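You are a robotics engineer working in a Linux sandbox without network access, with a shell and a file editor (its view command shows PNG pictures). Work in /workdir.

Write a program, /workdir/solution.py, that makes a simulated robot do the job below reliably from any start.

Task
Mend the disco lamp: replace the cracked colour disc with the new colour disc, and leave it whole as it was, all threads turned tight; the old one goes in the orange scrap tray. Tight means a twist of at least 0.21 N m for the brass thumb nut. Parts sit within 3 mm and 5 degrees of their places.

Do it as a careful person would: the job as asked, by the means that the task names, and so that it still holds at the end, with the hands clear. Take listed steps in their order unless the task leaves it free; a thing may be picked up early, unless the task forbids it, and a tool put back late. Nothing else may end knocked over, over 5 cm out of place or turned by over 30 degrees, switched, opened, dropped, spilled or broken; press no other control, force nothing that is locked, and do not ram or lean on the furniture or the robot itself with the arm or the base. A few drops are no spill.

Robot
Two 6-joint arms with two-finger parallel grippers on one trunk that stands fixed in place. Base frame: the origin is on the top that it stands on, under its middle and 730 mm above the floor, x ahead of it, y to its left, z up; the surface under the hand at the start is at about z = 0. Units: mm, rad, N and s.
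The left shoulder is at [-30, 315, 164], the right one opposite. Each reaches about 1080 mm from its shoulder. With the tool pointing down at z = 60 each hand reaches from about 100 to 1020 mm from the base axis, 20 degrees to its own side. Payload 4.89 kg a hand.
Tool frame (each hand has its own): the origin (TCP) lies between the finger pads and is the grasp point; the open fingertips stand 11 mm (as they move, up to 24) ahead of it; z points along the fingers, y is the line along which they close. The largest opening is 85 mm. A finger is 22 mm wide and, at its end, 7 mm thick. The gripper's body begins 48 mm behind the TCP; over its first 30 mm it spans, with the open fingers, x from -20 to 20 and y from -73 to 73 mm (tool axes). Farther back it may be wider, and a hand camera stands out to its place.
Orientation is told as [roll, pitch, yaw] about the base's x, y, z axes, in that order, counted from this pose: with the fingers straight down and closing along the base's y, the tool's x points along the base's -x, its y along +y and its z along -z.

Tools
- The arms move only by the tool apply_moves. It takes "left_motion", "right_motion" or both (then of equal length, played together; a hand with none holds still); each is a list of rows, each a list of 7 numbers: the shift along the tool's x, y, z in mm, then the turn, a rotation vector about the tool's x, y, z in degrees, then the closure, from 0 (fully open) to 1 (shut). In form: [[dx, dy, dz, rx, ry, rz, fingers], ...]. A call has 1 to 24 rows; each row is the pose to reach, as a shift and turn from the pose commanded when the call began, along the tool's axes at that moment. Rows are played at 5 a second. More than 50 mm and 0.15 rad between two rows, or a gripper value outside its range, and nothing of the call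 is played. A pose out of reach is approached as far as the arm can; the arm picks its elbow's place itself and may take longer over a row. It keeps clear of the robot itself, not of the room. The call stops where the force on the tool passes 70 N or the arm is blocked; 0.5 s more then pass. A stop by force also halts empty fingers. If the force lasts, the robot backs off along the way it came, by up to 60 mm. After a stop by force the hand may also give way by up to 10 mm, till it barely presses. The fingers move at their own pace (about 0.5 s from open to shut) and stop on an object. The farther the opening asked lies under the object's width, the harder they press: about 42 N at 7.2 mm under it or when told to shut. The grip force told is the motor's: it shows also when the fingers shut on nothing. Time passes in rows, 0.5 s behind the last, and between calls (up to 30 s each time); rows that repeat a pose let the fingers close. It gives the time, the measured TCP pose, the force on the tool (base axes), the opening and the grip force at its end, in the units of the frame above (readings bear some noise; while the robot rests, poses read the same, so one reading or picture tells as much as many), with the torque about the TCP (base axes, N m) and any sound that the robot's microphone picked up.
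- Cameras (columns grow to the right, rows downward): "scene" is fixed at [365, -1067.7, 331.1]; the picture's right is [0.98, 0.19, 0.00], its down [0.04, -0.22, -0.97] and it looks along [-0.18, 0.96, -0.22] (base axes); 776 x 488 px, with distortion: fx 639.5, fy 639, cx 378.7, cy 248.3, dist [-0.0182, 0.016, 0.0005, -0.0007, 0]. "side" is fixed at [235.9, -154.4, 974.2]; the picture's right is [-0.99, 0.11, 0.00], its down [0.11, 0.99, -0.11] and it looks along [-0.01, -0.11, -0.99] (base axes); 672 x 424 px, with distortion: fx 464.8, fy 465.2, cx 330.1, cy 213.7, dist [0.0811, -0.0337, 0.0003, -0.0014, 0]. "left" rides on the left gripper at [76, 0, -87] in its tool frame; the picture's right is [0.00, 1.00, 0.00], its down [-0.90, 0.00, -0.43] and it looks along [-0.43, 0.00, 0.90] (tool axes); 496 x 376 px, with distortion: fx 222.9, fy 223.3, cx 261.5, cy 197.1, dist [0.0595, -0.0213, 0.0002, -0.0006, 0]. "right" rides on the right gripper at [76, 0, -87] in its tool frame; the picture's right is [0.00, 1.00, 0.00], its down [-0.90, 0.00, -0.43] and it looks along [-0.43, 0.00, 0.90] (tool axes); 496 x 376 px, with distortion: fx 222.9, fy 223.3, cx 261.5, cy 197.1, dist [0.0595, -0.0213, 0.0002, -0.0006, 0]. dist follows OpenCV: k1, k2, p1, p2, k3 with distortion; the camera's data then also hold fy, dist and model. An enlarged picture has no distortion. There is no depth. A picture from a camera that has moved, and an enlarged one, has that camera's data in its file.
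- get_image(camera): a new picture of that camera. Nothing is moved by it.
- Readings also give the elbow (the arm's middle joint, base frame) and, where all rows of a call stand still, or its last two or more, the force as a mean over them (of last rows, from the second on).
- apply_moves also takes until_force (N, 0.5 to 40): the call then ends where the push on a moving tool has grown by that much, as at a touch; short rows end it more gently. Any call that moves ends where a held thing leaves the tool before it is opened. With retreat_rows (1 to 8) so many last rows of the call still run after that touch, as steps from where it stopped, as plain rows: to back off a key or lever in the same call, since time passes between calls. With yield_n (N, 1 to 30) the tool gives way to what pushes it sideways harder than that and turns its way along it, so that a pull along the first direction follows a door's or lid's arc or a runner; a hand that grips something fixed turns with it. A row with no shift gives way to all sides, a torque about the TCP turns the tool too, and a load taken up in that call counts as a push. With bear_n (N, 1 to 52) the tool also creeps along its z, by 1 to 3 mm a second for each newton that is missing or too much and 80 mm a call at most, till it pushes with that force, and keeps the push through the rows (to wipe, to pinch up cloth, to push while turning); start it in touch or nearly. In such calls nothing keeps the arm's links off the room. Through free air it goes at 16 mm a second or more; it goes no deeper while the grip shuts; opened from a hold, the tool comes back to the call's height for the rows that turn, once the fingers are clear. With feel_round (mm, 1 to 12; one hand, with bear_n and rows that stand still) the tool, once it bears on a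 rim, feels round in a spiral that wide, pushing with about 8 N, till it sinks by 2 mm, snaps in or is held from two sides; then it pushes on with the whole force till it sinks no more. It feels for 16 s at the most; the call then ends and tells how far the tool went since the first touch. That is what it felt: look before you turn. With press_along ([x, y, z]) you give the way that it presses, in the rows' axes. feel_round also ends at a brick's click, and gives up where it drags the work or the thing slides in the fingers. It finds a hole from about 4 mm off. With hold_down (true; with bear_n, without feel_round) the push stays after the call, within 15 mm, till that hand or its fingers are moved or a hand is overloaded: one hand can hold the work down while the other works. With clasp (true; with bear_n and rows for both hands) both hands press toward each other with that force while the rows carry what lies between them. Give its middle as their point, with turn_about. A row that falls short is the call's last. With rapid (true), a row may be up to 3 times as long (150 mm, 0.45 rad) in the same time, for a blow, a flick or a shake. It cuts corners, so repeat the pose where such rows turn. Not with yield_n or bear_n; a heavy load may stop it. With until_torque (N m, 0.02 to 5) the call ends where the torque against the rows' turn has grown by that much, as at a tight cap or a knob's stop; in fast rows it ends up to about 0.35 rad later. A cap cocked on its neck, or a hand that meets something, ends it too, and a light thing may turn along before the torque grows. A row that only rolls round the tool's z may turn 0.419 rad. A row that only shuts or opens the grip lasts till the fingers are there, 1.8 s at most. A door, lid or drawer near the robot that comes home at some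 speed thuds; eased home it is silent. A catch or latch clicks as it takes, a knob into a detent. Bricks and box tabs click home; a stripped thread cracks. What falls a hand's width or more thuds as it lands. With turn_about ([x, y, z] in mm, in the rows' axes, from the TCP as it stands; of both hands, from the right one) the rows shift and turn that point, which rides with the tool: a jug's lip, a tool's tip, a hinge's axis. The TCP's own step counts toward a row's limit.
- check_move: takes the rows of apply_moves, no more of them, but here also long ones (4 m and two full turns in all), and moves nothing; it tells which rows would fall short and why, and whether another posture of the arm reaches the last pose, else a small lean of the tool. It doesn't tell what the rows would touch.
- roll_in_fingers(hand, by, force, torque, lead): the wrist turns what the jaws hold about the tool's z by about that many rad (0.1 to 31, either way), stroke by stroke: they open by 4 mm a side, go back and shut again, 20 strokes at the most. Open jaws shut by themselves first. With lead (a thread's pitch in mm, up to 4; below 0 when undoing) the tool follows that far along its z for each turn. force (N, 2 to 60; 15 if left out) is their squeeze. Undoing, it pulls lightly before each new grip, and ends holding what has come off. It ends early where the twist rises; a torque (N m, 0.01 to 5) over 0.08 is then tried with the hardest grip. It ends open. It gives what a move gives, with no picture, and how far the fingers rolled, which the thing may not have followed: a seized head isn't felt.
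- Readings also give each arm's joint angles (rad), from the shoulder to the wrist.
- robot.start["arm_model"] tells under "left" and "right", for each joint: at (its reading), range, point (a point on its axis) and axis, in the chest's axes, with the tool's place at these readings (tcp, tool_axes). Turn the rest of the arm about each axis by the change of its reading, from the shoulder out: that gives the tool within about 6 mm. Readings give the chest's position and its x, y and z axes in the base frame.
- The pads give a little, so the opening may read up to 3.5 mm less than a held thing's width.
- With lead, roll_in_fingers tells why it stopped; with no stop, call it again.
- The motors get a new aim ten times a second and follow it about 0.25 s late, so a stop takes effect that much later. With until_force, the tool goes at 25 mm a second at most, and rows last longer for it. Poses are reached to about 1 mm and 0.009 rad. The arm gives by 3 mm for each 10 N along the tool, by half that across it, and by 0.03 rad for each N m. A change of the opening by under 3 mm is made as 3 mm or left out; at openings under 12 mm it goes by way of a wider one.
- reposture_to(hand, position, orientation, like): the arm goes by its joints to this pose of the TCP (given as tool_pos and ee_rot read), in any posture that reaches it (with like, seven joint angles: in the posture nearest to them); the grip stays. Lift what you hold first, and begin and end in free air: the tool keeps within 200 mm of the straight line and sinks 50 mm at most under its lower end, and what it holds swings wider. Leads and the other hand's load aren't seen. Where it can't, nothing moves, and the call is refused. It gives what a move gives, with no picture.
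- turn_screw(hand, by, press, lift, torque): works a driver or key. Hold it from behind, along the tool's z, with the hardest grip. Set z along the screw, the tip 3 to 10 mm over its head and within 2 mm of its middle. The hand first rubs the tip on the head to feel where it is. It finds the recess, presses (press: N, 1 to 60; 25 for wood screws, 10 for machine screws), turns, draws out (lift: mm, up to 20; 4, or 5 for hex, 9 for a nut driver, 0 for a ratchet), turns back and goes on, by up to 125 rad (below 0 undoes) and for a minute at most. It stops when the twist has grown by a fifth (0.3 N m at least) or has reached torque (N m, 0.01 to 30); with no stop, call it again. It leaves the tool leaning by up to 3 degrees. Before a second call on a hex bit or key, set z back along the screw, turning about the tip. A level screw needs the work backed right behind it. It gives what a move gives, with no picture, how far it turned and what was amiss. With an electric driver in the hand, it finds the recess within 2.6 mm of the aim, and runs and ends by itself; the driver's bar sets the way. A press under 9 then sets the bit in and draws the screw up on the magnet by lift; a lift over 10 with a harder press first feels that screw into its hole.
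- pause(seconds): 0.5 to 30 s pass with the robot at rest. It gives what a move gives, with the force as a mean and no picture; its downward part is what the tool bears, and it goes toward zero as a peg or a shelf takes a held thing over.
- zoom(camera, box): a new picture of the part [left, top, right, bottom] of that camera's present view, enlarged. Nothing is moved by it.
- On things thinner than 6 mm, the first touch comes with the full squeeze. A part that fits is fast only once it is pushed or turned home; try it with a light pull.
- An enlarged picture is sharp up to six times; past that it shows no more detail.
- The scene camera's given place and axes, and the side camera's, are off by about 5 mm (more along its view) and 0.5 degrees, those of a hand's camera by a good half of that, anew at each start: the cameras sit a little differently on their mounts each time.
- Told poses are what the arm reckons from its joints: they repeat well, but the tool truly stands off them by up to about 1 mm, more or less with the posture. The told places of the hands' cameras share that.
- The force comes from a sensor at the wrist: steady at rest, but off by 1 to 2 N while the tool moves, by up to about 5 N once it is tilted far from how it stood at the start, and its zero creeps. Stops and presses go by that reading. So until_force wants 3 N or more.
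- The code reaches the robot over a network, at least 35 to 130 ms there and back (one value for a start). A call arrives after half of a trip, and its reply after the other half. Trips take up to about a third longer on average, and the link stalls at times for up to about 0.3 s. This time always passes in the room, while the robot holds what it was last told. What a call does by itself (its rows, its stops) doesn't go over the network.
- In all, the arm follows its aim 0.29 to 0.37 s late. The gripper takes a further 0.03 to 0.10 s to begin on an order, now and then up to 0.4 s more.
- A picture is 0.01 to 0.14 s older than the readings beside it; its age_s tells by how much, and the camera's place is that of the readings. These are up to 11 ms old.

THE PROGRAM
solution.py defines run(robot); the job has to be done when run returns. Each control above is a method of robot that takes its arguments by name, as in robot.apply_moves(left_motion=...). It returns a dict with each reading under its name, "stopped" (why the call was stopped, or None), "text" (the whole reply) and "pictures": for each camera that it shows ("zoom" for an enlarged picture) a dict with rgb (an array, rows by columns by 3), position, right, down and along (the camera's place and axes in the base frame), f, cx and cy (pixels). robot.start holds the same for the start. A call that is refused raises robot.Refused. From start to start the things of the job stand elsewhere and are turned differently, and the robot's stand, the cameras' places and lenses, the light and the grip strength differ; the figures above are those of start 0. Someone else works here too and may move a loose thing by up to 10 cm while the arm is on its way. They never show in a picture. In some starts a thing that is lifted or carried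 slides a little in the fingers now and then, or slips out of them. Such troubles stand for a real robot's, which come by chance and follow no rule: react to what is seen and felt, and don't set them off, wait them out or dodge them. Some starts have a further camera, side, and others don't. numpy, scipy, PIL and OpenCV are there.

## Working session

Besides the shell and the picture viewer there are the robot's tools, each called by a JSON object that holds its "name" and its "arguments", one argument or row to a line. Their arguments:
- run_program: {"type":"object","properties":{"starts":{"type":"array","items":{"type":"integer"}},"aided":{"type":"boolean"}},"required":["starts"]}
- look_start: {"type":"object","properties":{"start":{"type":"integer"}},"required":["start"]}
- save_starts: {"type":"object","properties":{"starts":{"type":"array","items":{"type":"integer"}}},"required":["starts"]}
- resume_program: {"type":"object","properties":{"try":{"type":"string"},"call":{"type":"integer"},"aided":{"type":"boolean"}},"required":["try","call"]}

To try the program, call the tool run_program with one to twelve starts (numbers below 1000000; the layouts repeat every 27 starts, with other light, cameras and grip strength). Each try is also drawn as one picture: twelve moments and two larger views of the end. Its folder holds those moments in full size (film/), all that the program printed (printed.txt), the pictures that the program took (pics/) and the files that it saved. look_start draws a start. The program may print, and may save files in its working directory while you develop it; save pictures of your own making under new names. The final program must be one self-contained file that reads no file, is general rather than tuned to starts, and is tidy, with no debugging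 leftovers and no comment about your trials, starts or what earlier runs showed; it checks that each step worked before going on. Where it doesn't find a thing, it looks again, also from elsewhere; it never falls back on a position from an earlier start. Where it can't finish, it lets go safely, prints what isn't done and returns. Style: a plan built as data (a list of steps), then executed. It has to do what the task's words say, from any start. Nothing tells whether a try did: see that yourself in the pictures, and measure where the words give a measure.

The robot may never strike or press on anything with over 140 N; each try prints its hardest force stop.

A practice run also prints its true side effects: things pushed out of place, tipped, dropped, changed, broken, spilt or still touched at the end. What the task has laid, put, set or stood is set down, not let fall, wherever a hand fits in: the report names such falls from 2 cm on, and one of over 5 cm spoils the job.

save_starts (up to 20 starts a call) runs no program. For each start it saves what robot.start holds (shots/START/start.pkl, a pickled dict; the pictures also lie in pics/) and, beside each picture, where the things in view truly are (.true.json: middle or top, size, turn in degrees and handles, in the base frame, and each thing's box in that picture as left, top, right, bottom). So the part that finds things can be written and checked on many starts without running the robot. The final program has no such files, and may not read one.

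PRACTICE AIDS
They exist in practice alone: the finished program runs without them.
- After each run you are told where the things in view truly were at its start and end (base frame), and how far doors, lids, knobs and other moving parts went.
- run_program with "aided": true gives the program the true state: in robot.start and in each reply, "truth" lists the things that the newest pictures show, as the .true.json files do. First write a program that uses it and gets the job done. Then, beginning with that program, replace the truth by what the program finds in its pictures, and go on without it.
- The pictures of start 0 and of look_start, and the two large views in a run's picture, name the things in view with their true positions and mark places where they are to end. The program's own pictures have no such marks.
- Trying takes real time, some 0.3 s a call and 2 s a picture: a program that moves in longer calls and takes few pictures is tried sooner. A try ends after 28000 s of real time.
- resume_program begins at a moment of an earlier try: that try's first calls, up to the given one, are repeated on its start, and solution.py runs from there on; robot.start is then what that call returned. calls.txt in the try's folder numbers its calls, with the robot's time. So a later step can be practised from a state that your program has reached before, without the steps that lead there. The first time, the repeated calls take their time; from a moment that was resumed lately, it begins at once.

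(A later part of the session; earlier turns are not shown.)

```bash
cd /workdir; python3 - <<'E'
import re
t=open('runs/012_start1/printed.txt').read().split('\n')
for l in t:
    if re.match(r'(left_|right_|chest|.{0,12}\]$)',l) or not l.strip(): continue
    l=re.sub(r' e \[.*?\]','',l); l=re.sub(r' +',' ',l); l=l.replace("['stopped in row","[stop")
    print(l[:150])
E
```

```text
key 197.2 197.2
over n 3 t 200.7 p [ 521.6 -349.3 50.7] rot [-0.2 0.1 45.4] F [0.0, 0.2, -0.4] T [-0.03, 0.0, 0.0] w 28.1 g 20.5 
touch n 4 t 202.4 p [ 521. -348.9 41.5] rot [-0.1 0.1 45.4] F [0.0, 0.1, 1.3] T [0.0, -0.02, -0.01] w 28.1 g 20.4 [stop 5 (right hand): the force on t
jaw n 5 t 204.1 p [ 521. -348.9 41.5] rot [-0.1 0.1 45.4] F [0.0, -0.1, 0.5] T [0.01, 0.01, -0.01] w 31.8 g 0.0 
jaw n 6 t 205.4 p [ 521. -348.9 41.5] rot [-0.1 0.1 45.4] F [-0.1, 0.2, 0.3] T [-0.02, 0.0, 0.0] w 37.4 g 0.1 
go n 7 t 206.4 p [ 521. -348.8 86.7] rot [-0.2 0.1 45.4] F [0.0, 0.1, -0.1] T [-0.02, -0.01, -0.03] w 37.4 g 0.0 
 TRUE brass thumb nut [521.0, -348.0, 18.0] -95.0 0 [9.0, 27.0]
 TRUE brass thumb nut [478.0, -308.0, 18.0] -67.0 0 [9.0, 27.0]
over n 9 t 209.3 p [ 263.1 -261.5 189.6] rot [ 0.1 0. 44.8] F [0.5, 0.2, 0.6] T [-0.03, 0.07, -0.01] w 30.0 g 0.1 
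 TRUE disco lamp housing [262.0, -262.0, 50.0] -45.0 0 [9.0, 91.0]
 TRUE purple dome guard [262.0, -262.0, 100.0] -45.0 0 [61.0, 139.0]
 found [ 310.93 -309.48 2. ] 1.0 1.0
 found [ 214.48 -213.73 2.01] 1.0 1.0
go n 13 t 211.0 p [ 263. -260.6 147.1] rot [ 0.2 0. 44.8] F [-0.2, -0.1, 0.3] T [0.02, -0.02, -0.01] w 30.0 g 0.1 
jaw n 14 t 212.1 p [ 263. -260.5 147.3] rot [ 0.1 0. 44.9] F [-0.1, 0.3, 0.6] T [0.0, -0.04, 0.01] w 14.1 g 35.1 
lift n 16 t 213.8 p [ 262.4 -260.6 166.9] rot [ 0.2 0. 44.9] F [0.2, 0.3, -1.4] T [-0.05, 0.04, -0.03] w 14.1 g 35.0 
 TRUE purple dome guard [261.0, -261.0, 120.0] -45.0 0 [80.0, 159.0]
go n 19 t 215.6 p [ 262.9 -260.5 217.6] rot [ 0.2 0. 44.8] F [0.0, -0.1, -1.5] T [0.0, 0.01, -0.02] w 14.1 g 35.0 
 TRUE purple dome guard [262.0, -261.0, 170.0] -45.0 0 [131.0, 210.0]
 TRUE prism dome [262.0, -262.0, 85.0] -45.0 0 [54.0, 116.0]
 TRUE purple dome guard [262.0, -261.0, 170.0] -45.0 0 [131.0, 210.0]
over n 24 t 218.3 p [ 326.3 -160.7 103.1] rot [ 0. -0.2 45.3] F [0.3, 0.1, -0.7] T [-0.04, 0.04, 0.01] w 14.1 g 34.9 
touch n 25 t 219.9 p [ 327.4 -161.4 95.2] rot [ 0. -0.1 45.2] F [0.8, 0.2, 0.1] T [0.0, 0.06, -0.01] w 14.1 g 34.7 [stop 5 (right hand): the force on 
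jaw n 26 t 221.1 p [ 327.4 -161.3 95.1] rot [ 0. -0.1 45.2] F [0.0, 0.4, 0.3] T [-0.07, 0.0, 0.0] w 18.1 g 0.2 
jaw n 27 t 222.3 p [ 327.4 -161.3 95.2] rot [ 0. -0.1 45.2] F [0.1, 0.2, 0.6] T [-0.04, 0.02, 0.0] w 30.0 g 0.1 
go n 28 t 223.4 p [ 326.8 -161.6 145.4] rot [ 0. -0.1 45.2] F [-0.2, 0.3, -0.1] T [-0.05, -0.01, -0.02] w 30.0 g 0.0 
 TRUE purple dome guard [326.0, -162.0, 48.0] -45.0 0 [9.0, 87.0]
over n 30 t 225.3 p [ 262.3 -261.5 159.5] rot [ 0.1 -0.1 45.2] F [0.2, 0.6, 0.2] T [-0.07, 0.05, -0.02] w 82.1 g 0.0 
 TRUE prism dome [262.0, -262.0, 85.0] -45.0 0 [54.0, 116.0]
 TRUE purple dome guard [326.0, -162.0, 48.0] -45.0 0 [9.0, 87.0]
 found [ 311.34 -309.41 2.02] 0.89 1.0
 found [ 214.86 -213.67 2.03] 1.0 1.0
go n 36 t 227.4 p [ 262.9 -261.3 85.7] rot [ 0.1 0.1 45.2] F [-0.2, 0.2, 0.1] T [-0.04, -0.03, 0.0] w 82.1 g 0.0 
jaw n 38 t 229.4 p [ 262.8 -261.3 86.2] rot [ 0. -0.1 45.2] F [-0.1, 0.0, 0.4] T [-0.01, -0.02, -0.01] w 56.2 g 20.0 
lift n 40 t 230.9 p [ 262.5 -261.5 100.7] rot [ 0. -0.1 45.2] F [0.1, 0.3, -1.2] T [-0.06, 0.03, -0.03] w 56.2 g 20.0 
go n 41 t 231.8 p [ 262.3 -261.6 140.7] rot [ 0. -0.1 45.2] F [0.1, 0.0, -0.9] T [-0.01, 0.02, -0.02] w 55.9 g 20.3 
 TRUE prism dome [262.0, -262.0, 139.0] -45.0 0 [108.0, 170.0]
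 TRUE purple dome guard [326.0, -162.0, 48.0] -45.0 0 [9.0, 87.0]
over n 45 t 234.4 p [ 428.3 -262.9 49.7] rot [-0.1 -0.1 45.2] F [0.1, 0.0, -0.2] T [0.01, 0.02, 0.0] w 55.9 g 20.3 
touch n 46 t 236.1 p [ 428.3 -262.8 41.3] rot [ 0. 0. 45.2] F [0.6, 0.0, 0.4] T [0.0, 0.09, 0.0] w 56.2 g 19.8 [stop 5 (right hand): the force on the 
jaw n 47 t 237.7 p [ 428.3 -262.8 41.2] rot [ 0. 0. 45.2] F [0.1, -0.2, 0.7] T [0.02, 0.03, -0.01] w 60.3 g 0.0 
jaw n 48 t 238.8 p [ 428.3 -262.8 41.3] rot [ 0. 0. 45.2] F [0.2, -0.1, 0.6] T [0.01, 0.04, 0.0] w 80.3 g 0.1 
go n 49 t 240.0 p [ 427.5 -262.9 111.3] rot [-0.1 -0.1 45.2] F [0.1, 0.2, -0.3] T [-0.04, 0.01, -0.02] w 80.3 g 0.1 
 TRUE prism dome [428.0, -263.0, 40.0] -45.0 0 [9.0, 71.0]
 TRUE purple dome guard [326.0, -162.0, 48.0] -45.0 0 [9.0, 87.0]
over n 52 t 242.2 p [ 262.8 -261.3 144.8] rot [ 0. 0. 45.2] F [0.6, -0.1, 0.0] T [0.0, 0.1, -0.02] w 28.1 g 0.0 
 TRUE red spindle cap [262.0, -262.0, 89.0] -45.0 0 [81.0, 97.0]
go n 57 t 243.9 p [ 262.6 -261.3 107.4] rot [ 0.1 0.1 45.2] F [0.3, 0.1, 0.2] T [-0.03, 0.04, -0.01] w 28.1 g 0.1 
jaw n 58 t 245.0 p [ 262.7 -261.4 107.7] rot [ 0. 0. 45.2] F [0.5, -0.2, 1.0] T [-0.05, -0.03, 0.0] w 14.8 g 34.9 
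pull n 60 t 247.0 p [ 262.9 -261.7 109.9] rot [ 0.1 0.1 45.2] F [0.1, 0.1, -0.4] T [-0.03, 0.0, -0.01] w 14.8 g 34.7 ['heard: pop']
pull n 61 t 248.9 p [ 262.8 -261.7 109.6] rot [ 0.1 0.1 45.2] F [0.3, 0.5, 0.2] T [-0.08, 0.04, 0.0] w 14.8 g 35.1 
pull n 62 t 249.8 p [ 262.9 -261.5 110.8] rot [ 0.1 0.1 45.2] F [0.3, 0.3, -0.1] T [-0.07, 0.04, -0.01] w 14.8 g 34.7 
pull n 63 t 250.8 p [ 262.6 -261.4 111.6] rot [ 0.1 0.1 45.2] F [0.3, 0.2, -0.1] T [-0.04, 0.05, -0.03] w 14.8 g 34.5 
pull n 64 t 251.8 p [ 262.6 -261.4 112.7] rot [ 0.1 0.1 45.2] F [0.0, 0.2, -0.2] T [-0.04, 0.0, -0.02] w 14.8 g 34.8 
pull n 65 t 252.8 p [ 262.7 -261.6 113.8] rot [ 0.1 0.1 45.2] F [0.0, 0.4, 0.0] T [-0.09, 0.01, -0.03] w 14.8 g 34.7 
go n 66 t 254.7 p [ 262.4 -261.6 142.9] rot [ 0.1 0.1 45.2] F [0.4, -0.2, -0.6] T [0.02, 0.08, -0.03] w 14.8 g 34.8 
 TRUE red spindle cap [262.0, -262.0, 124.0] -45.0 0 [116.0, 132.0]
 TRUE disco lamp housing [262.0, -262.0, 50.0] -45.0 0 [9.0, 91.0]
over n 69 t 257.9 p [ 358.1 -343. 44.3] rot [ 0.1 -0.1 -44.8] F [0.1, 0.2, 0.3] T [-0.04, 0.01, -0.01] w 14.8 g 34.5 
touch n 70 t 259.6 p [ 357.9 -342.8 35.7] rot [ 0.1 -0.1 -44.7] F [0.1, -0.6, 1.4] T [0.07, -0.02, -0.01] w 14.8 g 35.1 [stop 5 (right hand): the forc
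jaw n 71 t 260.8 p [ 357.8 -342.8 35.7] rot [ 0.1 -0.1 -45.2] F [0.0, -0.2, 0.4] T [0.01, 0.0, 0.0] w 18.9 g 0.0 
jaw n 72 t 262.0 p [ 357.8 -342.8 35.6] rot [ 0.1 -0.1 -45.2] F [-0.3, -0.3, 0.3] T [0.03, -0.03, 0.0] w 28.1 g 0.1 
go n 73 t 263.0 p [ 357.2 -342.8 80.7] rot [ 0.2 -0.2 -45.2] F [0.0, -0.1, -0.4] T [0.0, 0.01, -0.05] w 28.1 g 0.0 
 TRUE red spindle cap [357.0, -343.0, 17.0] -135.0 0 [9.0, 25.0]
over n 76 t 266.0 p [ 262.3 -261.8 134.8] rot [ 0.1 0.1 45. ] F [0.4, -0.1, 0.1] T [0.01, 0.06, -0.01] w 30.7 g 0.0 
 TRUE cracked colour disc [262.0, -262.0, 71.0] -45.0 0 [62.0, 80.0]
go n 79 t 267.7 p [ 263. -261.8 92.3] rot [ 0.2 0.2 45. ] F [0.1, 0.2, 0.4] T [-0.04, 0.02, 0.0] w 30.7 g 0.1 
jaw n 80 t 268.8 p [ 263. -261.8 92.4] rot [ 0.1 0.1 45. ] F [0.2, 0.3, 0.6] T [-0.05, 0.01, 0.0] w 18.1 g 34.7 
lift n 82 t 270.3 p [ 262.9 -261.8 104.3] rot [ 0.1 0.1 45. ] F [0.0, 0.1, -0.2] T [-0.02, -0.01, -0.03] w 18.1 g 34.9 
go n 83 t 271.3 p [ 262.3 -261.6 136.6] rot [ 0.2 0.1 45. ] F [0.0, 0.3, -0.3] T [-0.06, 0.0, -0.02] w 18.1 g 34.9 
 TRUE cracked colour disc [262.0, -262.0, 115.0] -45.0 0 [106.0, 124.0]
over n 87 t 274.2 p [ 408.1 -413.3 51.9] rot [-0.1 -0.1 45. ] F [0.0, 0.1, -0.3] T [-0.05, -0.01, 0.0] w 18.1 g 35.2 
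touch n 88 t 275.9 p [ 408.3 -413.4 43.4] rot [ 0. -0.1 45. ] F [-0.3, -0.1, 1.0] T [-0.01, -0.05, 0.0] w 18.1 g 35.0 [stop 5 (right hand): the force 
jaw n 89 t 277.0 p [ 408.3 -413.4 43.4] rot [ 0. -0.1 45. ] F [-0.2, 0.3, 0.2] T [-0.05, -0.01, 0.0] w 21.8 g 0.1 
jaw n 90 t 278.2 p [ 408.3 -413.4 43.3] rot [ 0. -0.1 45. ] F [0.1, 0.0, -0.1] T [0.0, 0.02, -0.01] w 30.0 g 0.0 
go n 91 t 279.4 p [ 407.8 -413. 103.2] rot [-0.1 -0.1 45. ] F [0.4, 0.3, -0.5] T [-0.06, 0.08, -0.04] w 30.0 g 0.1 
 TRUE cracked colour disc [408.0, -413.0, 22.0] -45.0 0 [13.0, 31.0]
over n 93 t 281.6 p [ 261.9 -261.8 139.2] rot [-0.1 -0.1 45. ] F [0.1, 0.0, 0.1] T [-0.01, 0.01, 0.0] w 30.0 g 0.0 
 found [ 311.38 -309.57 2.01] 0.88 1.0
 found [ 214.79 -213.82 2.02] 1.0 1.0
go n 101 t 284.6 p [ 261.7 -261.3 199.7] rot [ 0.1 -0.2 -44.8] F [0.1, 0.4, -0.6] T [-0.08, 0.03, -0.03] w 30.0 g 0.0 
 TRUE disco lamp housing [262.0, -262.0, 50.0] -45.0 0 [9.0, 91.0]
go n 104 t 286.8 p [ 219.1 -134.3 200. ] rot [-0.5 0.1 45.4] F [0.0, -0.4, 0.1] T [0.07, 0.0, -0.02] w 30.0 g 0.0 
go n 106 t 288.3 p [181.8 -94.8 85.2] rot [-0.2 0.2 45.3] F [0.0, 0.1, 0.3] T [-0.03, 0.02, 0.0] w 30.0 g 0.2 
 found [183.12 -95.11 3.4 ] 1.0 1.0
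go n 108 t 289.9 p [182.6 -94.6 38.1] rot [-0.1 0.1 45.3] F [0.1, 0.2, 0.2] T [-0.04, 0.01, 0.0] w 30.0 g 0.1 
jaw n 109 t 291.0 p [182.5 -94.6 38.1] rot [ 0. 0.1 45.3] F [-0.1, 0.3, 0.0] T [-0.06, -0.01, 0.0] w 17.8 g 34.8 
go n 110 t 292.0 p [182.4 -94.6 68.5] rot [ 0. 0.1 45.3] F [-0.4, -0.1, -0.3] T [0.01, -0.04, -0.03] w 17.8 g 35.0 
 TRUE new colour disc [182.0, -95.0, 48.0] -52.0 0 [39.0, 58.0]
over n 112 t 294.3 p [ 262.5 -262.1 136.5] rot [-0.1 0.1 45.3] F [-0.6, 0.3, -0.1] T [-0.06, -0.06, -0.03] w 17.8 g 34.8 
go n 115 t 295.5 p [ 262.4 -261.8 124.5] rot [-0.1 0.1 45.3] F [-0.1, 0.3, 0.5] T [-0.05, 0.0, -0.01] w 17.8 g 35.0 
insert n 116 t 298.3 p [ 262.9 -261.1 91.2] rot [-0.1 0.1 45.3] F [0.1, 0.2, 0.7] T [-0.03, 0.01, -0.01] w 17.8 g 34.6 [stop 9 (right hand): the force
jaw n 117 t 299.4 p [ 262.9 -261.1 91.1] rot [-0.1 0.1 45.3] F [0.0, 0.1, 0.6] T [-0.03, 0.01, -0.01] w 29.6 g 0.1 
go n 118 t 300.4 p [ 262.5 -261.5 136.4] rot [-0.1 0. 45.3] F [-0.2, -0.3, -0.5] T [0.04, -0.01, -0.03] w 29.6 g 0.0 
 TRUE new colour disc [263.0, -262.0, 71.0] -53.0 0 [62.0, 80.0]
over n 120 t 303.3 p [ 357.7 -342.8 81.3] rot [ -0.2 0.1 -45.1] F [-0.3, -0.1, 0.3] T [0.0, -0.05, -0.01] w 29.6 g 0.1 
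go n 121 t 304.6 p [ 357.5 -342.6 35.7] rot [ -0.2 0.1 -45. ] F [-0.2, 0.1, -0.1] T [-0.03, -0.02, -0.01] w 29.6 g 0.1 
jaw n 122 t 305.8 p [ 357.5 -342.5 35.9] rot [ -0.1 0.1 -45. ] F [0.2, 0.3, 0.7] T [-0.04, 0.08, -0.02] w 14.8 g 34.8 
over n 123 t 308.8 p [ 262.2 -261.8 138.2] rot [ 0.1 -0.3 44.9] F [0.2, -0.2, 0.4] T [0.01, 0.03, 0.0] w 14.8 g 34.8 
 TRUE red spindle cap [262.0, -262.0, 119.0] -45.0 1 [111.0, 127.0]
go n 125 t 309.9 p [ 262.6 -261.4 122.1] rot [ 0.1 -0.3 44.8] F [-0.2, 0.0, 0.2] T [0.0, -0.02, -0.01] w 14.8 g 35.0 
insert n 126 t 312.0 p [ 262.4 -261.5 109. ] rot [ 0.1 -0.3 44.8] F [-0.1, 0.4, 1.2] T [-0.07, -0.04, 0.01] w 14.8 g 35.4 [stop 6 (right hand): the fo
 TRUE red spindle cap [262.0, -262.0, 90.0] -45.0 0 [82.0, 98.0]
push n 128 t 313.0 p [ 262.5 -261.5 108.9] rot [ 0.1 -0.3 44.8] F [-1.2, 0.0, 5.7] T [-0.04, -0.03, 0.01] w 14.8 g 34.7 
push n 129 t 314.0 p [ 262.7 -261.5 108.8] rot [ 0.1 -0.3 44.8] F [-2.4, -0.4, 8.8] T [-0.05, -0.01, 0.01] w 14.8 g 34.6 
push n 130 t 315.0 p [ 262.4 -262. 107.9] rot [ 0.1 -0.1 44.8] F [-4.5, -1.8, 10.2] T [-0.02, 0.06, -0.01] w 14.8 g 34.6 ['heard: snap']
push n 131 t 315.9 p [ 262.3 -261.9 107.9] rot [-0.1 -0.1 44.8] F [-4.4, -3.7, 15.2] T [-0.16, 0.07, -0.01] w 14.8 g 34.9 
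push n 132 t 316.9 p [ 262.4 -261.9 107.9] rot [ 0. -0.2 44.8] F [-5.7, -1.2, 17.9] T [-0.04, 0.09, -0.02] w 14.8 g 34.7 
push n 133 t 317.9 p [ 262.4 -261.8 107.9] rot [-0.1 -0.1 44.8] F [-7.2, -4.6, 24.0] T [-0.1, 0.13, -0.02] w 14.8 g 34.5 
go n 134 t 318.8 p [ 262.4 -261.9 107.9] rot [ 0.1 -0.3 44.8] F [-2.2, -0.6, 6.3] T [-0.02, 0.02, -0.02] w 14.8 g 34.7 
jaw n 135 t 320.4 p [ 262.4 -261.9 107.8] rot [ 0.1 -0.3 44.8] F [-0.3, -0.3, 0.4] T [0.05, -0.03, -0.01] w 28.1 g 0.1 
go n 136 t 321.4 p [ 262.3 -262. 148.1] rot [ 0. -0.4 44.8] F [-0.5, 0.1, -0.7] T [-0.01, -0.08, -0.04] w 28.1 g 0.0 
 TRUE red spindle cap [262.0, -262.0, 89.0] -45.0 0 [81.0, 97.0]
over n 138 t 323.9 p [ 428.4 -262.2 111.3] rot [ 0.3 0.1 45.3] F [0.0, 0.0, 0.6] T [-0.01, 0.0, 0.01] w 82.1 g 0.0 
go n 139 t 325.2 p [ 427.7 -262.4 41.1] rot [ 0.3 0. 45.3] F [-0.2, 0.4, 0.4] T [-0.06, 0.0, -0.01] w 82.1 g 0.0 
jaw n 140 t 327.0 p [ 427.6 -262.4 41.6] rot [ 0.2 0. 45.3] F [0.0, 0.1, 0.3] T [-0.04, -0.01, -0.02] w 56.2 g 20.2 
over n 141 t 329.4 p [ 262.8 -260.7 140.3] rot [ 0.3 0. 45.3] F [0.2, 0.4, -0.5] T [-0.05, 0.04, -0.02] w 55.9 g 20.1 
go n 143 t 330.9 p [ 262.2 -261.1 98. ] rot [ 0.2 0. 45.3] F [0.1, -0.2, 0.4] T [0.02, 0.02, -0.02] w 55.9 g 20.4 
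insert n 144 t 332.8 p [ 262.8 -261.6 86.4] rot [ 0.2 0. 45.3] F [0.1, 0.4, 0.9] T [-0.04, 0.02, -0.01] w 56.2 g 19.8 [stop 6 (right hand): the force 
jaw n 145 t 333.9 p [ 262.8 -261.6 86.3] rot [ 0.2 0. 45.3] F [-0.3, 0.0, 0.3] T [0.0, -0.03, -0.01] w 82.5 g 0.1 
go n 146 t 335.1 p [ 262.7 -261.6 156.5] rot [ 0.1 -0.1 45.3] F [-0.2, 0.1, 0.2] T [-0.02, -0.02, -0.02] w 82.5 g 0.0 
 TRUE prism dome [262.0, -262.0, 85.0] -45.0 0 [54.0, 116.0]
 TRUE purple dome guard [326.0, -162.0, 48.0] -45.0 0 [9.0, 87.0]
over n 148 t 337.0 p [ 326.9 -161.2 139.7] rot [ 0.2 0.1 45.3] F [0.1, 0.0, 0.3] T [0.01, 0.02, -0.03] w 29.6 g 0.1 
go n 149 t 338.2 p [ 326.6 -161. 95.4] rot [ 0.2 0. 45.3] F [0.1, -0.1, 0.5] T [0.0, 0.02, -0.01] w 29.6 g 0.0 
jaw n 150 t 339.4 p [ 326.6 -161. 95.5] rot [ 0.1 0. 45.3] F [-0.1, -0.2, 0.7] T [-0.08, -0.09, 0.02] w 14.1 g 35.2 
over n 151 t 341.5 p [ 262.6 -260.7 216.8] rot [-0.1 0. 44.8] F [0.2, 0.4, -0.9] T [-0.08, 0.05, -0.01] w 14.1 g 34.6 
go n 153 t 343.2 p [ 261.5 -260.8 169.2] rot [-0.1 0. 44.8] F [0.1, 0.1, -1.0] T [-0.01, 0.01, 0.0] w 14.1 g 35.6 
 TRUE purple dome guard [261.0, -262.0, 121.0] -45.0 0 [82.0, 161.0]
insert n 157 t 346.1 p [ 262.9 -261.4 147.5] rot [-0.1 0. 44.8] F [0.2, 0.0, 0.7] T [0.02, -0.01, -0.01] w 14.1 g 35.0 [stop 9 (right hand): the force
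jaw n 158 t 347.3 p [ 262.9 -261.4 147.5] rot [-0.1 0. 44.8] F [-0.2, -0.1, 0.2] T [0.0, -0.01, 0.0] w 30.0 g 0.0 
go n 159 t 348.4 p [ 262.3 -261.4 192.4] rot [-0.1 -0.1 44.8] F [-0.1, 0.1, -0.2] T [-0.03, 0.01, -0.03] w 30.0 g 0.1 
 TRUE purple dome guard [262.0, -262.0, 100.0] -45.0 0 [61.0, 139.0]
 TRUE disco lamp housing [262.0, -262.0, 50.0] -45.0 0 [9.0, 91.0]
 found [ 311.2 -309.38 2. ] 1.0 0.99
 found [ 214.8 -213.72 2.02] 1.0 1.0
over n 163 t 351.6 p [ 478.3 -307.4 86.7] rot [ 0. -0.1 45.2] F [-0.3, -0.1, 0.0] T [0.0, -0.04, -0.01] w 36.6 g 0.1 
 found [ 478.9 -308.11 3.31] 1.0 0.98
go n 165 t 353.3 p [ 478.3 -308.1 41. ] rot [ 0.1 0. 45.2] F [-0.2, 0.1, 0.2] T [-0.03, 0.0, -0.02] w 36.6 g 0.2 
jaw n 166 t 354.5 p [ 478.3 -308. 41.2] rot [ 0.1 0. 45.2] F [0.1, -0.1, 0.2] T [0.02, 0.01, -0.02] w 25.9 g 17.4 
over n 167 t 357.2 p [ 310.4 -309.5 130. ] rot [ 0.1 0. 45.2] F [-0.1, 0.1, -0.4] T [-0.03, -0.01, -0.01] w 25.9 g 17.3 
 TRUE brass thumb nut [521.0, -348.0, 18.0] -95.0 0 [9.0, 27.0]
 TRUE brass thumb nut [310.0, -310.0, 107.0] -67.0 0 [98.0, 116.0]
roll n 169 t 359.2 p [ 310.6 -309.3 129.8] rot [ 0.2 0. 160.4] F [-0.3, -0.2, -0.4] T [0.02, -0.03, -0.01] w 25.9 g 18.0 
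go n 170 t 360.2 p [ 310.9 -309.4 113.4] rot [ 0.2 0. 160.3] F [-0.1, 0.1, 0.1] T [-0.02, 0.01, 0.0] w 25.9 g 17.0 
insert n 171 t 362.1 p [ 311.1 -309.5 103. ] rot [ 0.2 0. 160.3] F [-0.5, -0.2, 0.0] T [0.02, 0.03, 0.0] w 25.9 g 17.6 [stop 5 (right hand): the force
 TRUE brass thumb nut [521.0, -348.0, 18.0] -95.0 0 [9.0, 27.0]
 TRUE brass thumb nut [311.0, -310.0, 80.0] 48.0 0 [71.0, 89.0]
roll n 173 t 366.0 p [ 310.8 -309.5 102. ] rot [ 0.1 0.1 -171.2] F [-0.3, 0.5, 0.0] T [-0.01, 0.02, 0.03] w 25.9 g 16.9 
roll n 174 t 370.2 p [ 311.1 -309.2 101.8] rot [ 0.1 -0.2 160.5] F [0.0, -0.4, -0.2] T [0.06, 0.0, -0.03] w 35.5 g 0.0 
 TRUE brass thumb nut [521.0, -348.0, 18.0] -95.0 0 [9.0, 27.0]
 TRUE brass thumb nut [311.0, -310.0, 79.0] 76.0 0 [70.0, 88.0]
roll n 176 t 374.5 p [ 311.1 -309.6 101. ] rot [ 0. 0.1 -171.6] F [0.0, 0.2, 0.3] T [-0.04, 0.02, 0.01] w 27.8 g 20.0 
roll n 177 t 378.6 p [ 310.8 -309.3 101.7] rot [ 0.3 -0.1 160.6] F [-0.3, -0.2, -0.2] T [0.03, -0.03, -0.02] w 35.1 g 0.1 
 TRUE brass thumb nut [521.0, -348.0, 18.0] -95.0 0 [9.0, 27.0]
 TRUE brass thumb nut [311.0, -310.0, 78.0] 105.0 0 [69.0, 87.0]
roll n 179 t 382.9 p [ 311. -309.6 100.8] rot [ -0.1 -0.2 -171.5] F [-0.3, 0.0, 0.2] T [0.01, 0.0, 0.01] w 27.8 g 19.9 
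roll n 180 t 387.1 p [ 311.2 -309.2 100.6] rot [ 0.3 -0.1 160.6] F [-0.1, 0.5, -0.3] T [-0.08, -0.02, -0.02] w 34.8 g 0.1 
 TRUE brass thumb nut [521.0, -348.0, 18.0] -95.0 0 [9.0, 27.0]
 TRUE brass thumb nut [311.0, -310.0, 77.0] 133.0 0 [68.0, 86.0]
roll n 182 t 391.4 p [ 310.8 -309.5 99.8] rot [ 0.1 0.1 -171.4] F [-0.8, 0.4, 1.1] T [-0.04, -0.05, 0.02] w 25.9 g 19.7 
roll n 183 t 395.6 p [ 310.9 -309.1 99.6] rot [ 0.1 0. 160.6] F [-0.1, 0.0, -0.1] T [-0.01, -0.02, -0.01] w 35.5 g 0.2 
 TRUE brass thumb nut [521.0, -348.0, 18.0] -95.0 0 [9.0, 27.0]
 TRUE brass thumb nut [311.0, -310.0, 76.0] 166.0 0 [67.0, 85.0]
roll n 185 t 399.9 p [ 310.7 -309.9 98.7] rot [ 0. 0.1 -171.5] F [-0.3, 0.1, 0.2] T [0.03, 0.02, 0.01] w 27.8 g 20.2 
roll n 186 t 404.1 p [ 310.6 -309.5 98.3] rot [ 0. 0.2 160.4] F [-0.3, -0.3, 0.2] T [0.03, -0.04, -0.02] w 35.1 g 0.0 
 TRUE brass thumb nut [521.0, -348.0, 18.0] -95.0 0 [9.0, 27.0]
 TRUE brass thumb nut [311.0, -310.0, 75.0] -166.0 0 [66.0, 84.0]
roll n 188 t 408.4 p [ 310.7 -309.8 97.3] rot [ 0.2 0. -171.7] F [-0.5, 0.1, 0.3] T [-0.04, -0.09, 0.0] w 27.4 g 20.6 
roll n 189 t 412.6 p [ 310.6 -309.3 97.5] rot [ 0.2 0. 160.5] F [-0.4, 0.4, 0.0] T [-0.07, -0.04, -0.02] w 34.8 g 0.1 
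 TRUE brass thumb nut [521.0, -348.0, 18.0] -95.0 0 [9.0, 27.0]
 TRUE brass thumb nut [311.0, -310.0, 74.0] -138.0 0 [65.0, 83.0]
roll n 191 t 420.0 p [ 311.1 -310.1 97.4] rot [ 0.1 0.1 -5.6] F [-0.4, -0.1, -0.3] T [-0.03, -0.06, 0.02] w 25.9 g 18.9 
roll n 192 t 422.8 p [ 310.9 -310.2 97.3] rot [ 0.1 -0.2 -45.6] F [-0.5, -0.4, 0.8] T [-0.02, -0.06, -0.08] w 25.9 g 18.8 [stop 6 (right hand): the to
 TRUE brass thumb nut [521.0, -348.0, 18.0] -95.0 0 [9.0, 27.0]
 TRUE brass thumb nut [311.0, -310.0, 74.0] 22.0 0 [65.0, 83.0]
 TRUE disco lamp housing [262.0, -262.0, 50.0] -45.0 0 [9.0, 91.0]
roll n 194 t 424.8 p [ 310.9 -310.1 97.1] rot [ 0.1 -0.2 14.9] F [0.0, -0.2, 0.1] T [0.0, 0.0, 0.0] w 35.5 g 0.0 
jaw n 195 t 425.9 p [ 310.9 -310. 97.2] rot [ 0.1 -0.2 14.9] F [0.3, 0.7, 0.7] T [0.03, 0.1, 0.0] w 27.8 g 34.9 
tight n 196 t 426.9 p [ 310.9 -310. 97.2] rot [ 0.1 -0.2 12.4] F [0.3, -0.4, 0.3] T [0.02, 0.05, 0.07] w 27.8 g 34.8 
 TRUE brass thumb nut [521.0, -348.0, 18.0] -95.0 0 [9.0, 27.0]
 TRUE brass thumb nut [311.0, -310.0, 74.0] 20.0 0 [65.0, 83.0]
 TRUE disco lamp housing [262.0, -262.0, 50.0] -45.0 0 [9.0, 91.0]
tight n 198 t 428.0 p [ 310.9 -310. 97.2] rot [ 0.2 -0.2 9.8] F [0.2, -0.3, 0.4] T [-0.11, -0.03, 0.08] w 27.8 g 34.2 
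 TRUE brass thumb nut [521.0, -348.0, 18.0] -95.0 0 [9.0, 27.0]
 TRUE brass thumb nut [311.0, -310.0, 74.0] 17.0 0 [65.0, 83.0]
 TRUE disco lamp housing [262.0, -262.0, 50.0] -45.0 0 [9.0, 91.0]
tight n 200 t 429.1 p [ 310.9 -310. 97.2] rot [ 0.1 -0.1 7.7] F [0.3, -0.8, 0.7] T [0.11, 0.08, 0.06] w 27.8 g 35.1 
 TRUE brass thumb nut [521.0, -348.0, 18.0] -95.0 0 [9.0, 27.0]
 TRUE brass thumb nut [311.0, -310.0, 74.0] 15.0 0 [65.0, 83.0]
 TRUE disco lamp housing [262.0, -262.0, 50.0] -45.0 0 [9.0, 91.0]
tight n 202 t 430.2 p [ 310.9 -310. 97.2] rot [ 0.1 -0.1 5.2] F [0.0, -0.1, 0.4] T [-0.1, -0.05, 0.1] w 27.8 g 34.6 
 TRUE brass thumb nut [521.0, -348.0, 18.0] -95.0 0 [9.0, 27.0]
 TRUE brass thumb nut [311.0, -310.0, 74.0] 13.0 0 [65.0, 83.0]
 TRUE disco lamp housing [262.0, -262.0, 50.0] -45.0 0 [9.0, 91.0]
tight n 204 t 431.3 p [ 310.9 -310. 97.2] rot [ 0.1 -0.1 2.5] F [-0.1, 0.1, 0.3] T [-0.11, -0.04, 0.15] w 27.8 g 35.0 
 TRUE brass thumb nut [521.0, -348.0, 18.0] -95.0 0 [9.0, 27.0]
 TRUE brass thumb nut [311.0, -310.0, 74.0] 10.0 0 [65.0, 83.0]
 TRUE disco lamp housing [262.0, -262.0, 50.0] -45.0 0 [9.0, 91.0]
tight n 206 t 432.4 p [ 310.9 -310. 97.2] rot [ 0.1 -0.1 0. ] F [0.0, 0.0, -0.2] T [-0.07, 0.0, 0.11] w 27.8 g 35.2 
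 TRUE brass thumb nut [521.0, -348.0, 18.0] -95.0 0 [9.0, 27.0]
 TRUE brass thumb nut [311.0, -310.0, 74.0] 9.0 0 [65.0, 83.0]
 TRUE disco lamp housing [262.0, -262.0, 50.0] -45.0 0 [9.0, 91.0]
tight n 208 t 433.5 p [ 310.9 -310. 97.2] rot [ 0.1 -0.1 -2.5] F [0.0, 0.0, 0.0] T [-0.03, 0.0, 0.08] w 27.4 g 35.0 
 TRUE brass thumb nut [521.0, -348.0, 18.0] -95.0 0 [9.0, 27.0]
 TRUE brass thumb nut [311.0, -310.0, 74.0] 9.0 0 [65.0, 83.0]
 TRUE disco lamp housing [262.0, -262.0, 50.0] -45.0 0 [9.0, 91.0]
tight n 210 t 434.6 p [ 310.9 -310. 97.2] rot [ 0.1 -0.1 -4.9] F [0.0, -0.3, 0.2] T [-0.02, -0.01, 0.05] w 27.4 g 35.1 
 TRUE brass thumb nut [521.0, -348.0, 18.0] -95.0 0 [9.0, 27.0]
 TRUE brass thumb nut [311.0, -310.0, 74.0] 9.0 0 [65.0, 83.0]
 TRUE disco lamp housing [262.0, -262.0, 50.0] -45.0 0 [9.0, 91.0]
tight n 212 t 435.8 p [ 310.9 -310.1 97.2] rot [ 0.1 -0.1 -7.6] F [0.2, -0.5, -0.1] T [0.05, 0.03, 0.0] w 26.6 g 34.9 
 TRUE brass thumb nut [521.0, -348.0, 18.0] -95.0 0 [9.0, 27.0]
 TRUE brass thumb nut [311.0, -310.0, 74.0] 9.0 0 [65.0, 83.0]
 TRUE disco lamp housing [262.0, -262.0, 50.0] -45.0 0 [9.0, 91.0]
tight n 214 t 436.9 p [ 310.9 -310.1 97.2] rot [ 0.1 -0.1 -10.3] F [-0.4, -0.1, 0.0] T [-0.01, -0.05, -0.07] w 26.3 g 34.6 
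 TRUE brass thumb nut [521.0, -348.0, 18.0] -95.0 0 [9.0, 27.0]
 TRUE brass thumb nut [311.0, -310.0, 74.0] 9.0 0 [65.0, 83.0]
 TRUE disco lamp housing [262.0, -262.0, 50.0] -45.0 0 [9.0, 91.0]
tight n 216 t 438.0 p [ 310.9 -310.1 97.2] rot [ 0.1 -0.1 -12.2] F [0.0, -0.4, 0.2] T [0.0, -0.01, 0.14] w 25.9 g 34.8 
 TRUE brass thumb nut [521.0, -348.0, 18.0] -95.0 0 [9.0, 27.0]
 TRUE brass thumb nut [311.0, -310.0, 74.0] 9.0 0 [65.0, 83.0]
 TRUE disco lamp housing [262.0, -262.0, 50.0] -45.0 0 [9.0, 91.0]
tight n 218 t 439.1 p [ 310.9 -310.1 97.2] rot [ 0.1 -0.1 -14.7] F [-0.2, -0.4, 0.1] T [0.03, 0.0, 0.15] w 25.9 g 34.5 
 TRUE brass thumb nut [521.0, -348.0, 18.0] -95.0 0 [9.0, 27.0]
 TRUE brass thumb nut [311.0, -310.0, 74.0] 7.0 0 [65.0, 83.0]
 TRUE disco lamp housing [262.0, -262.0, 50.0] -45.0 0 [9.0, 91.0]
tight n 220 t 440.2 p [ 310.9 -310.1 97.2] rot [ 0.1 -0.1 -17.2] F [0.3, -0.3, 0.3] T [-0.01, 0.09, 0.14] w 25.9 g 34.1 
 TRUE brass thumb nut [521.0, -348.0, 18.0] -95.0 0 [9.0, 27.0]
 TRUE brass thumb nut [311.0, -310.0, 74.0] 5.0 0 [65.0, 83.0]
 TRUE disco lamp housing [262.0, -262.0, 50.0] -45.0 0 [9.0, 91.0]
tight n 222 t 441.3 p [ 310.9 -310.1 97.2] rot [ 0.1 -0.1 -19.6] F [-0.3, -0.5, 0.0] T [0.01, -0.02, 0.22] w 25.9 g 33.9 
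 TRUE brass thumb nut [521.0, -348.0, 18.0] -95.0 0 [9.0, 27.0]
 TRUE brass thumb nut [310.0, -310.0, 74.0] 2.0 0 [65.0, 83.0]
 TRUE disco lamp housing [262.0, -262.0, 50.0] -45.0 0 [9.0, 91.0]
jaw n 224 t 442.6 p [ 310.9 -310.1 97.1] rot [ 0.1 -0.1 -20.2] F [-0.3, 0.0, 0.0] T [-0.03, -0.04, -0.03] w 37.4 g 0.0 
go n 225 t 443.8 p [ 311. -309.9 166.9] rot [ 0.1 -0.2 -20.2] F [0.1, 0.3, -0.2] T [-0.06, 0.01, -0.02] w 37.4 g 0.1 
 TRUE disco lamp housing [262.0, -262.0, 50.0] -45.0 0 [9.0, 91.0]
over n 227 t 447.0 p [ 521. -348.1 86.8] rot [ 0.1 0. 45.3] F [-0.7, 0.6, 0.6] T [-0.11, -0.1, -0.01] w 37.4 g 0.1 
 found [ 521.9 -348.22 3.31] 1.0 0.95
go n 229 t 448.6 p [ 522.3 -347.9 41.3] rot [ 0.1 0. 45.3] F [-0.2, -0.4, 0.4] T [0.04, -0.02, 0.0] w 37.4 g 0.1 
jaw n 230 t 449.7 p [ 522.3 -347.9 41.5] rot [ 0.1 -0.1 45.3] F [0.1, -0.5, 0.2] T [0.01, -0.05, -0.02] w 28.1 g 20.1 
over n 231 t 453.1 p [ 213.2 -213.7 130.5] rot [ 0.2 -0.1 45.3] F [-0.3, 0.2, -0.5] T [-0.05, -0.03, -0.02] w 28.1 g 20.1 
 TRUE brass thumb nut [213.0, -214.0, 107.0] -95.0 0 [98.0, 116.0]
 TRUE brass thumb nut [310.0, -310.0, 74.0] 2.0 0 [65.0, 83.0]
roll n 233 t 455.4 p [ 213.4 -213.5 130.2] rot [ -0.1 -0.2 -172.1] F [0.3, 0.0, -0.9] T [-0.01, 0.04, -0.01] w 28.1 g 20.9 
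go n 234 t 456.4 p [ 213.8 -213.3 113.3] rot [ 0. -0.1 -172.1] F [-0.3, 0.1, -0.3] T [-0.05, -0.03, -0.02] w 28.1 g 19.5 
insert n 235 t 458.1 p [ 213.9 -213.3 103.2] rot [ 0. -0.2 -172.1] F [0.4, 0.4, -2.8] T [-0.09, 0.01, 0.01] w 27.8 g 20.3 [stop 5 (right hand): the fo
 TRUE brass thumb nut [214.0, -214.0, 80.0] 47.0 0 [71.0, 89.0]
 TRUE brass thumb nut [310.0, -310.0, 74.0] 2.0 0 [65.0, 83.0]
roll n 237 t 462.0 p [ 214. -213.9 102.3] rot [ 0. 0. -144.] F [-1.1, 0.8, 0.0] T [0.0, -0.03, 0.02] w 27.8 g 20.2 
roll n 238 t 466.1 p [ 213.9 -213.6 102.3] rot [ 0.1 0. -172. ] F [0.5, 0.1, -0.1] T [-0.03, 0.09, -0.01] w 35.1 g 0.1 
roll n 239 t 470.3 p [ 213.8 -214. 101.5] rot [ 0. 0. -144.] F [-0.7, 0.8, -0.2] T [-0.07, -0.02, 0.02] w 25.9 g 20.7 
roll n 240 t 474.4 p [ 214.3 -213.5 101.5] rot [ 0.2 -0.1 -171.9] F [-0.1, -0.2, 0.3] T [0.01, -0.03, -0.01] w 35.1 g 0.1 
roll n 241 t 478.6 p [ 214.3 -213.5 100.9] rot [ 0. 0.1 -144.1] F [-0.2, 0.2, -0.1] T [-0.07, -0.07, 0.01] w 27.8 g 19.6 
roll n 242 t 482.8 p [ 214.4 -213.7 100.6] rot [ 0.2 0. -172. ] F [-0.2, 0.4, -0.2] T [-0.07, -0.01, 0.01] w 35.1 g 0.2 
roll n 243 t 486.9 p [ 214.4 -213.3 99.5] rot [ 0. 0.1 -144. ] F [-0.2, -0.6, 0.6] T [0.02, 0.02, 0.01] w 27.4 g 19.7 
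roll n 244 t 491.1 p [ 214.3 -213.5 99.8] rot [ 0. -0.3 -171.8] F [0.0, 0.1, 0.8] T [-0.02, 0.0, -0.01] w 34.8 g 0.1 
roll n 245 t 495.3 p [ 214.2 -213.6 99. ] rot [ -0.1 0. -144.1] F [-0.1, -0.3, 1.1] T [-0.08, 0.07, 0.0] w 25.9 g 18.5 
roll n 246 t 499.5 p [ 214.4 -213.8 98.8] rot [ 0.3 -0.1 -171.9] F [0.1, 0.0, -0.1] T [-0.02, 0.01, -0.01] w 35.5 g 0.1 
 TRUE brass thumb nut [214.0, -214.0, 75.0] -167.0 0 [66.0, 84.0]
 TRUE brass thumb nut [310.0, -310.0, 74.0] 2.0 0 [65.0, 83.0]
rif n 248 t 530.3 p [ 214.5 -213.5 97.1] rot [ 0. 0.3 32.5] F [-0.4, 0.3, 0.0] T [-0.06, -0.06, -0.01] w 42.2 g 0.0 ['fingers rolled: 9.006', 'strokes
 85.1
fingers rolled: 9.006
strokes: 4
 TRUE brass thumb nut [214.0, -214.0, 74.0] 38.0 0 [65.0, 83.0]
 TRUE brass thumb nut [310.0, -310.0, 74.0] 2.0 0 [65.0, 83.0]
 TRUE disco lamp housing [262.0, -262.0, 50.0] -45.0 0 [9.0, 91.0]
rif n 250 t 546.9 p [ 214.1 -213.7 97.2] rot [ -0.2 -0.1 -51.1] F [0.2, 0.1, -0.2] T [-0.02, 0.03, -0.01] w 42.5 g 0.1 ['fingers rolled: 1.396', 'stro
4, 0.0, 1.634, 1.293, 1.571, -0.463]
fingers rolled: 1.396
strokes: 3
stopped: the twist at the wrist rose to the torque asked for
 TRUE brass thumb nut [214.0, -214.0, 74.0] -27.0 0 [65.0, 83.0]
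 TRUE brass thumb nut [310.0, -310.0, 74.0] 2.0 0 [65.0, 83.0]
 TRUE disco lamp housing [262.0, -262.0, 50.0] -45.0 0 [9.0, 91.0]
jaw n 252 t 548.1 p [ 214.1 -213.7 97.2] rot [ -0.2 -0.1 -51.1] F [-0.1, 0.2, -0.1] T [-0.03, -0.01, -0.01] w 37.4 g 0.1 
go n 253 t 549.3 p [ 213.6 -213.7 167.2] rot [ -0.1 -0.2 -51.1] F [0.3, 0.0, -0.6] T [-0.03, 0.04, -0.03] w 37.4 g 0.1 
 TRUE disco lamp housing [262.0, -262.0, 50.0] -45.0 0 [9.0, 91.0]
```

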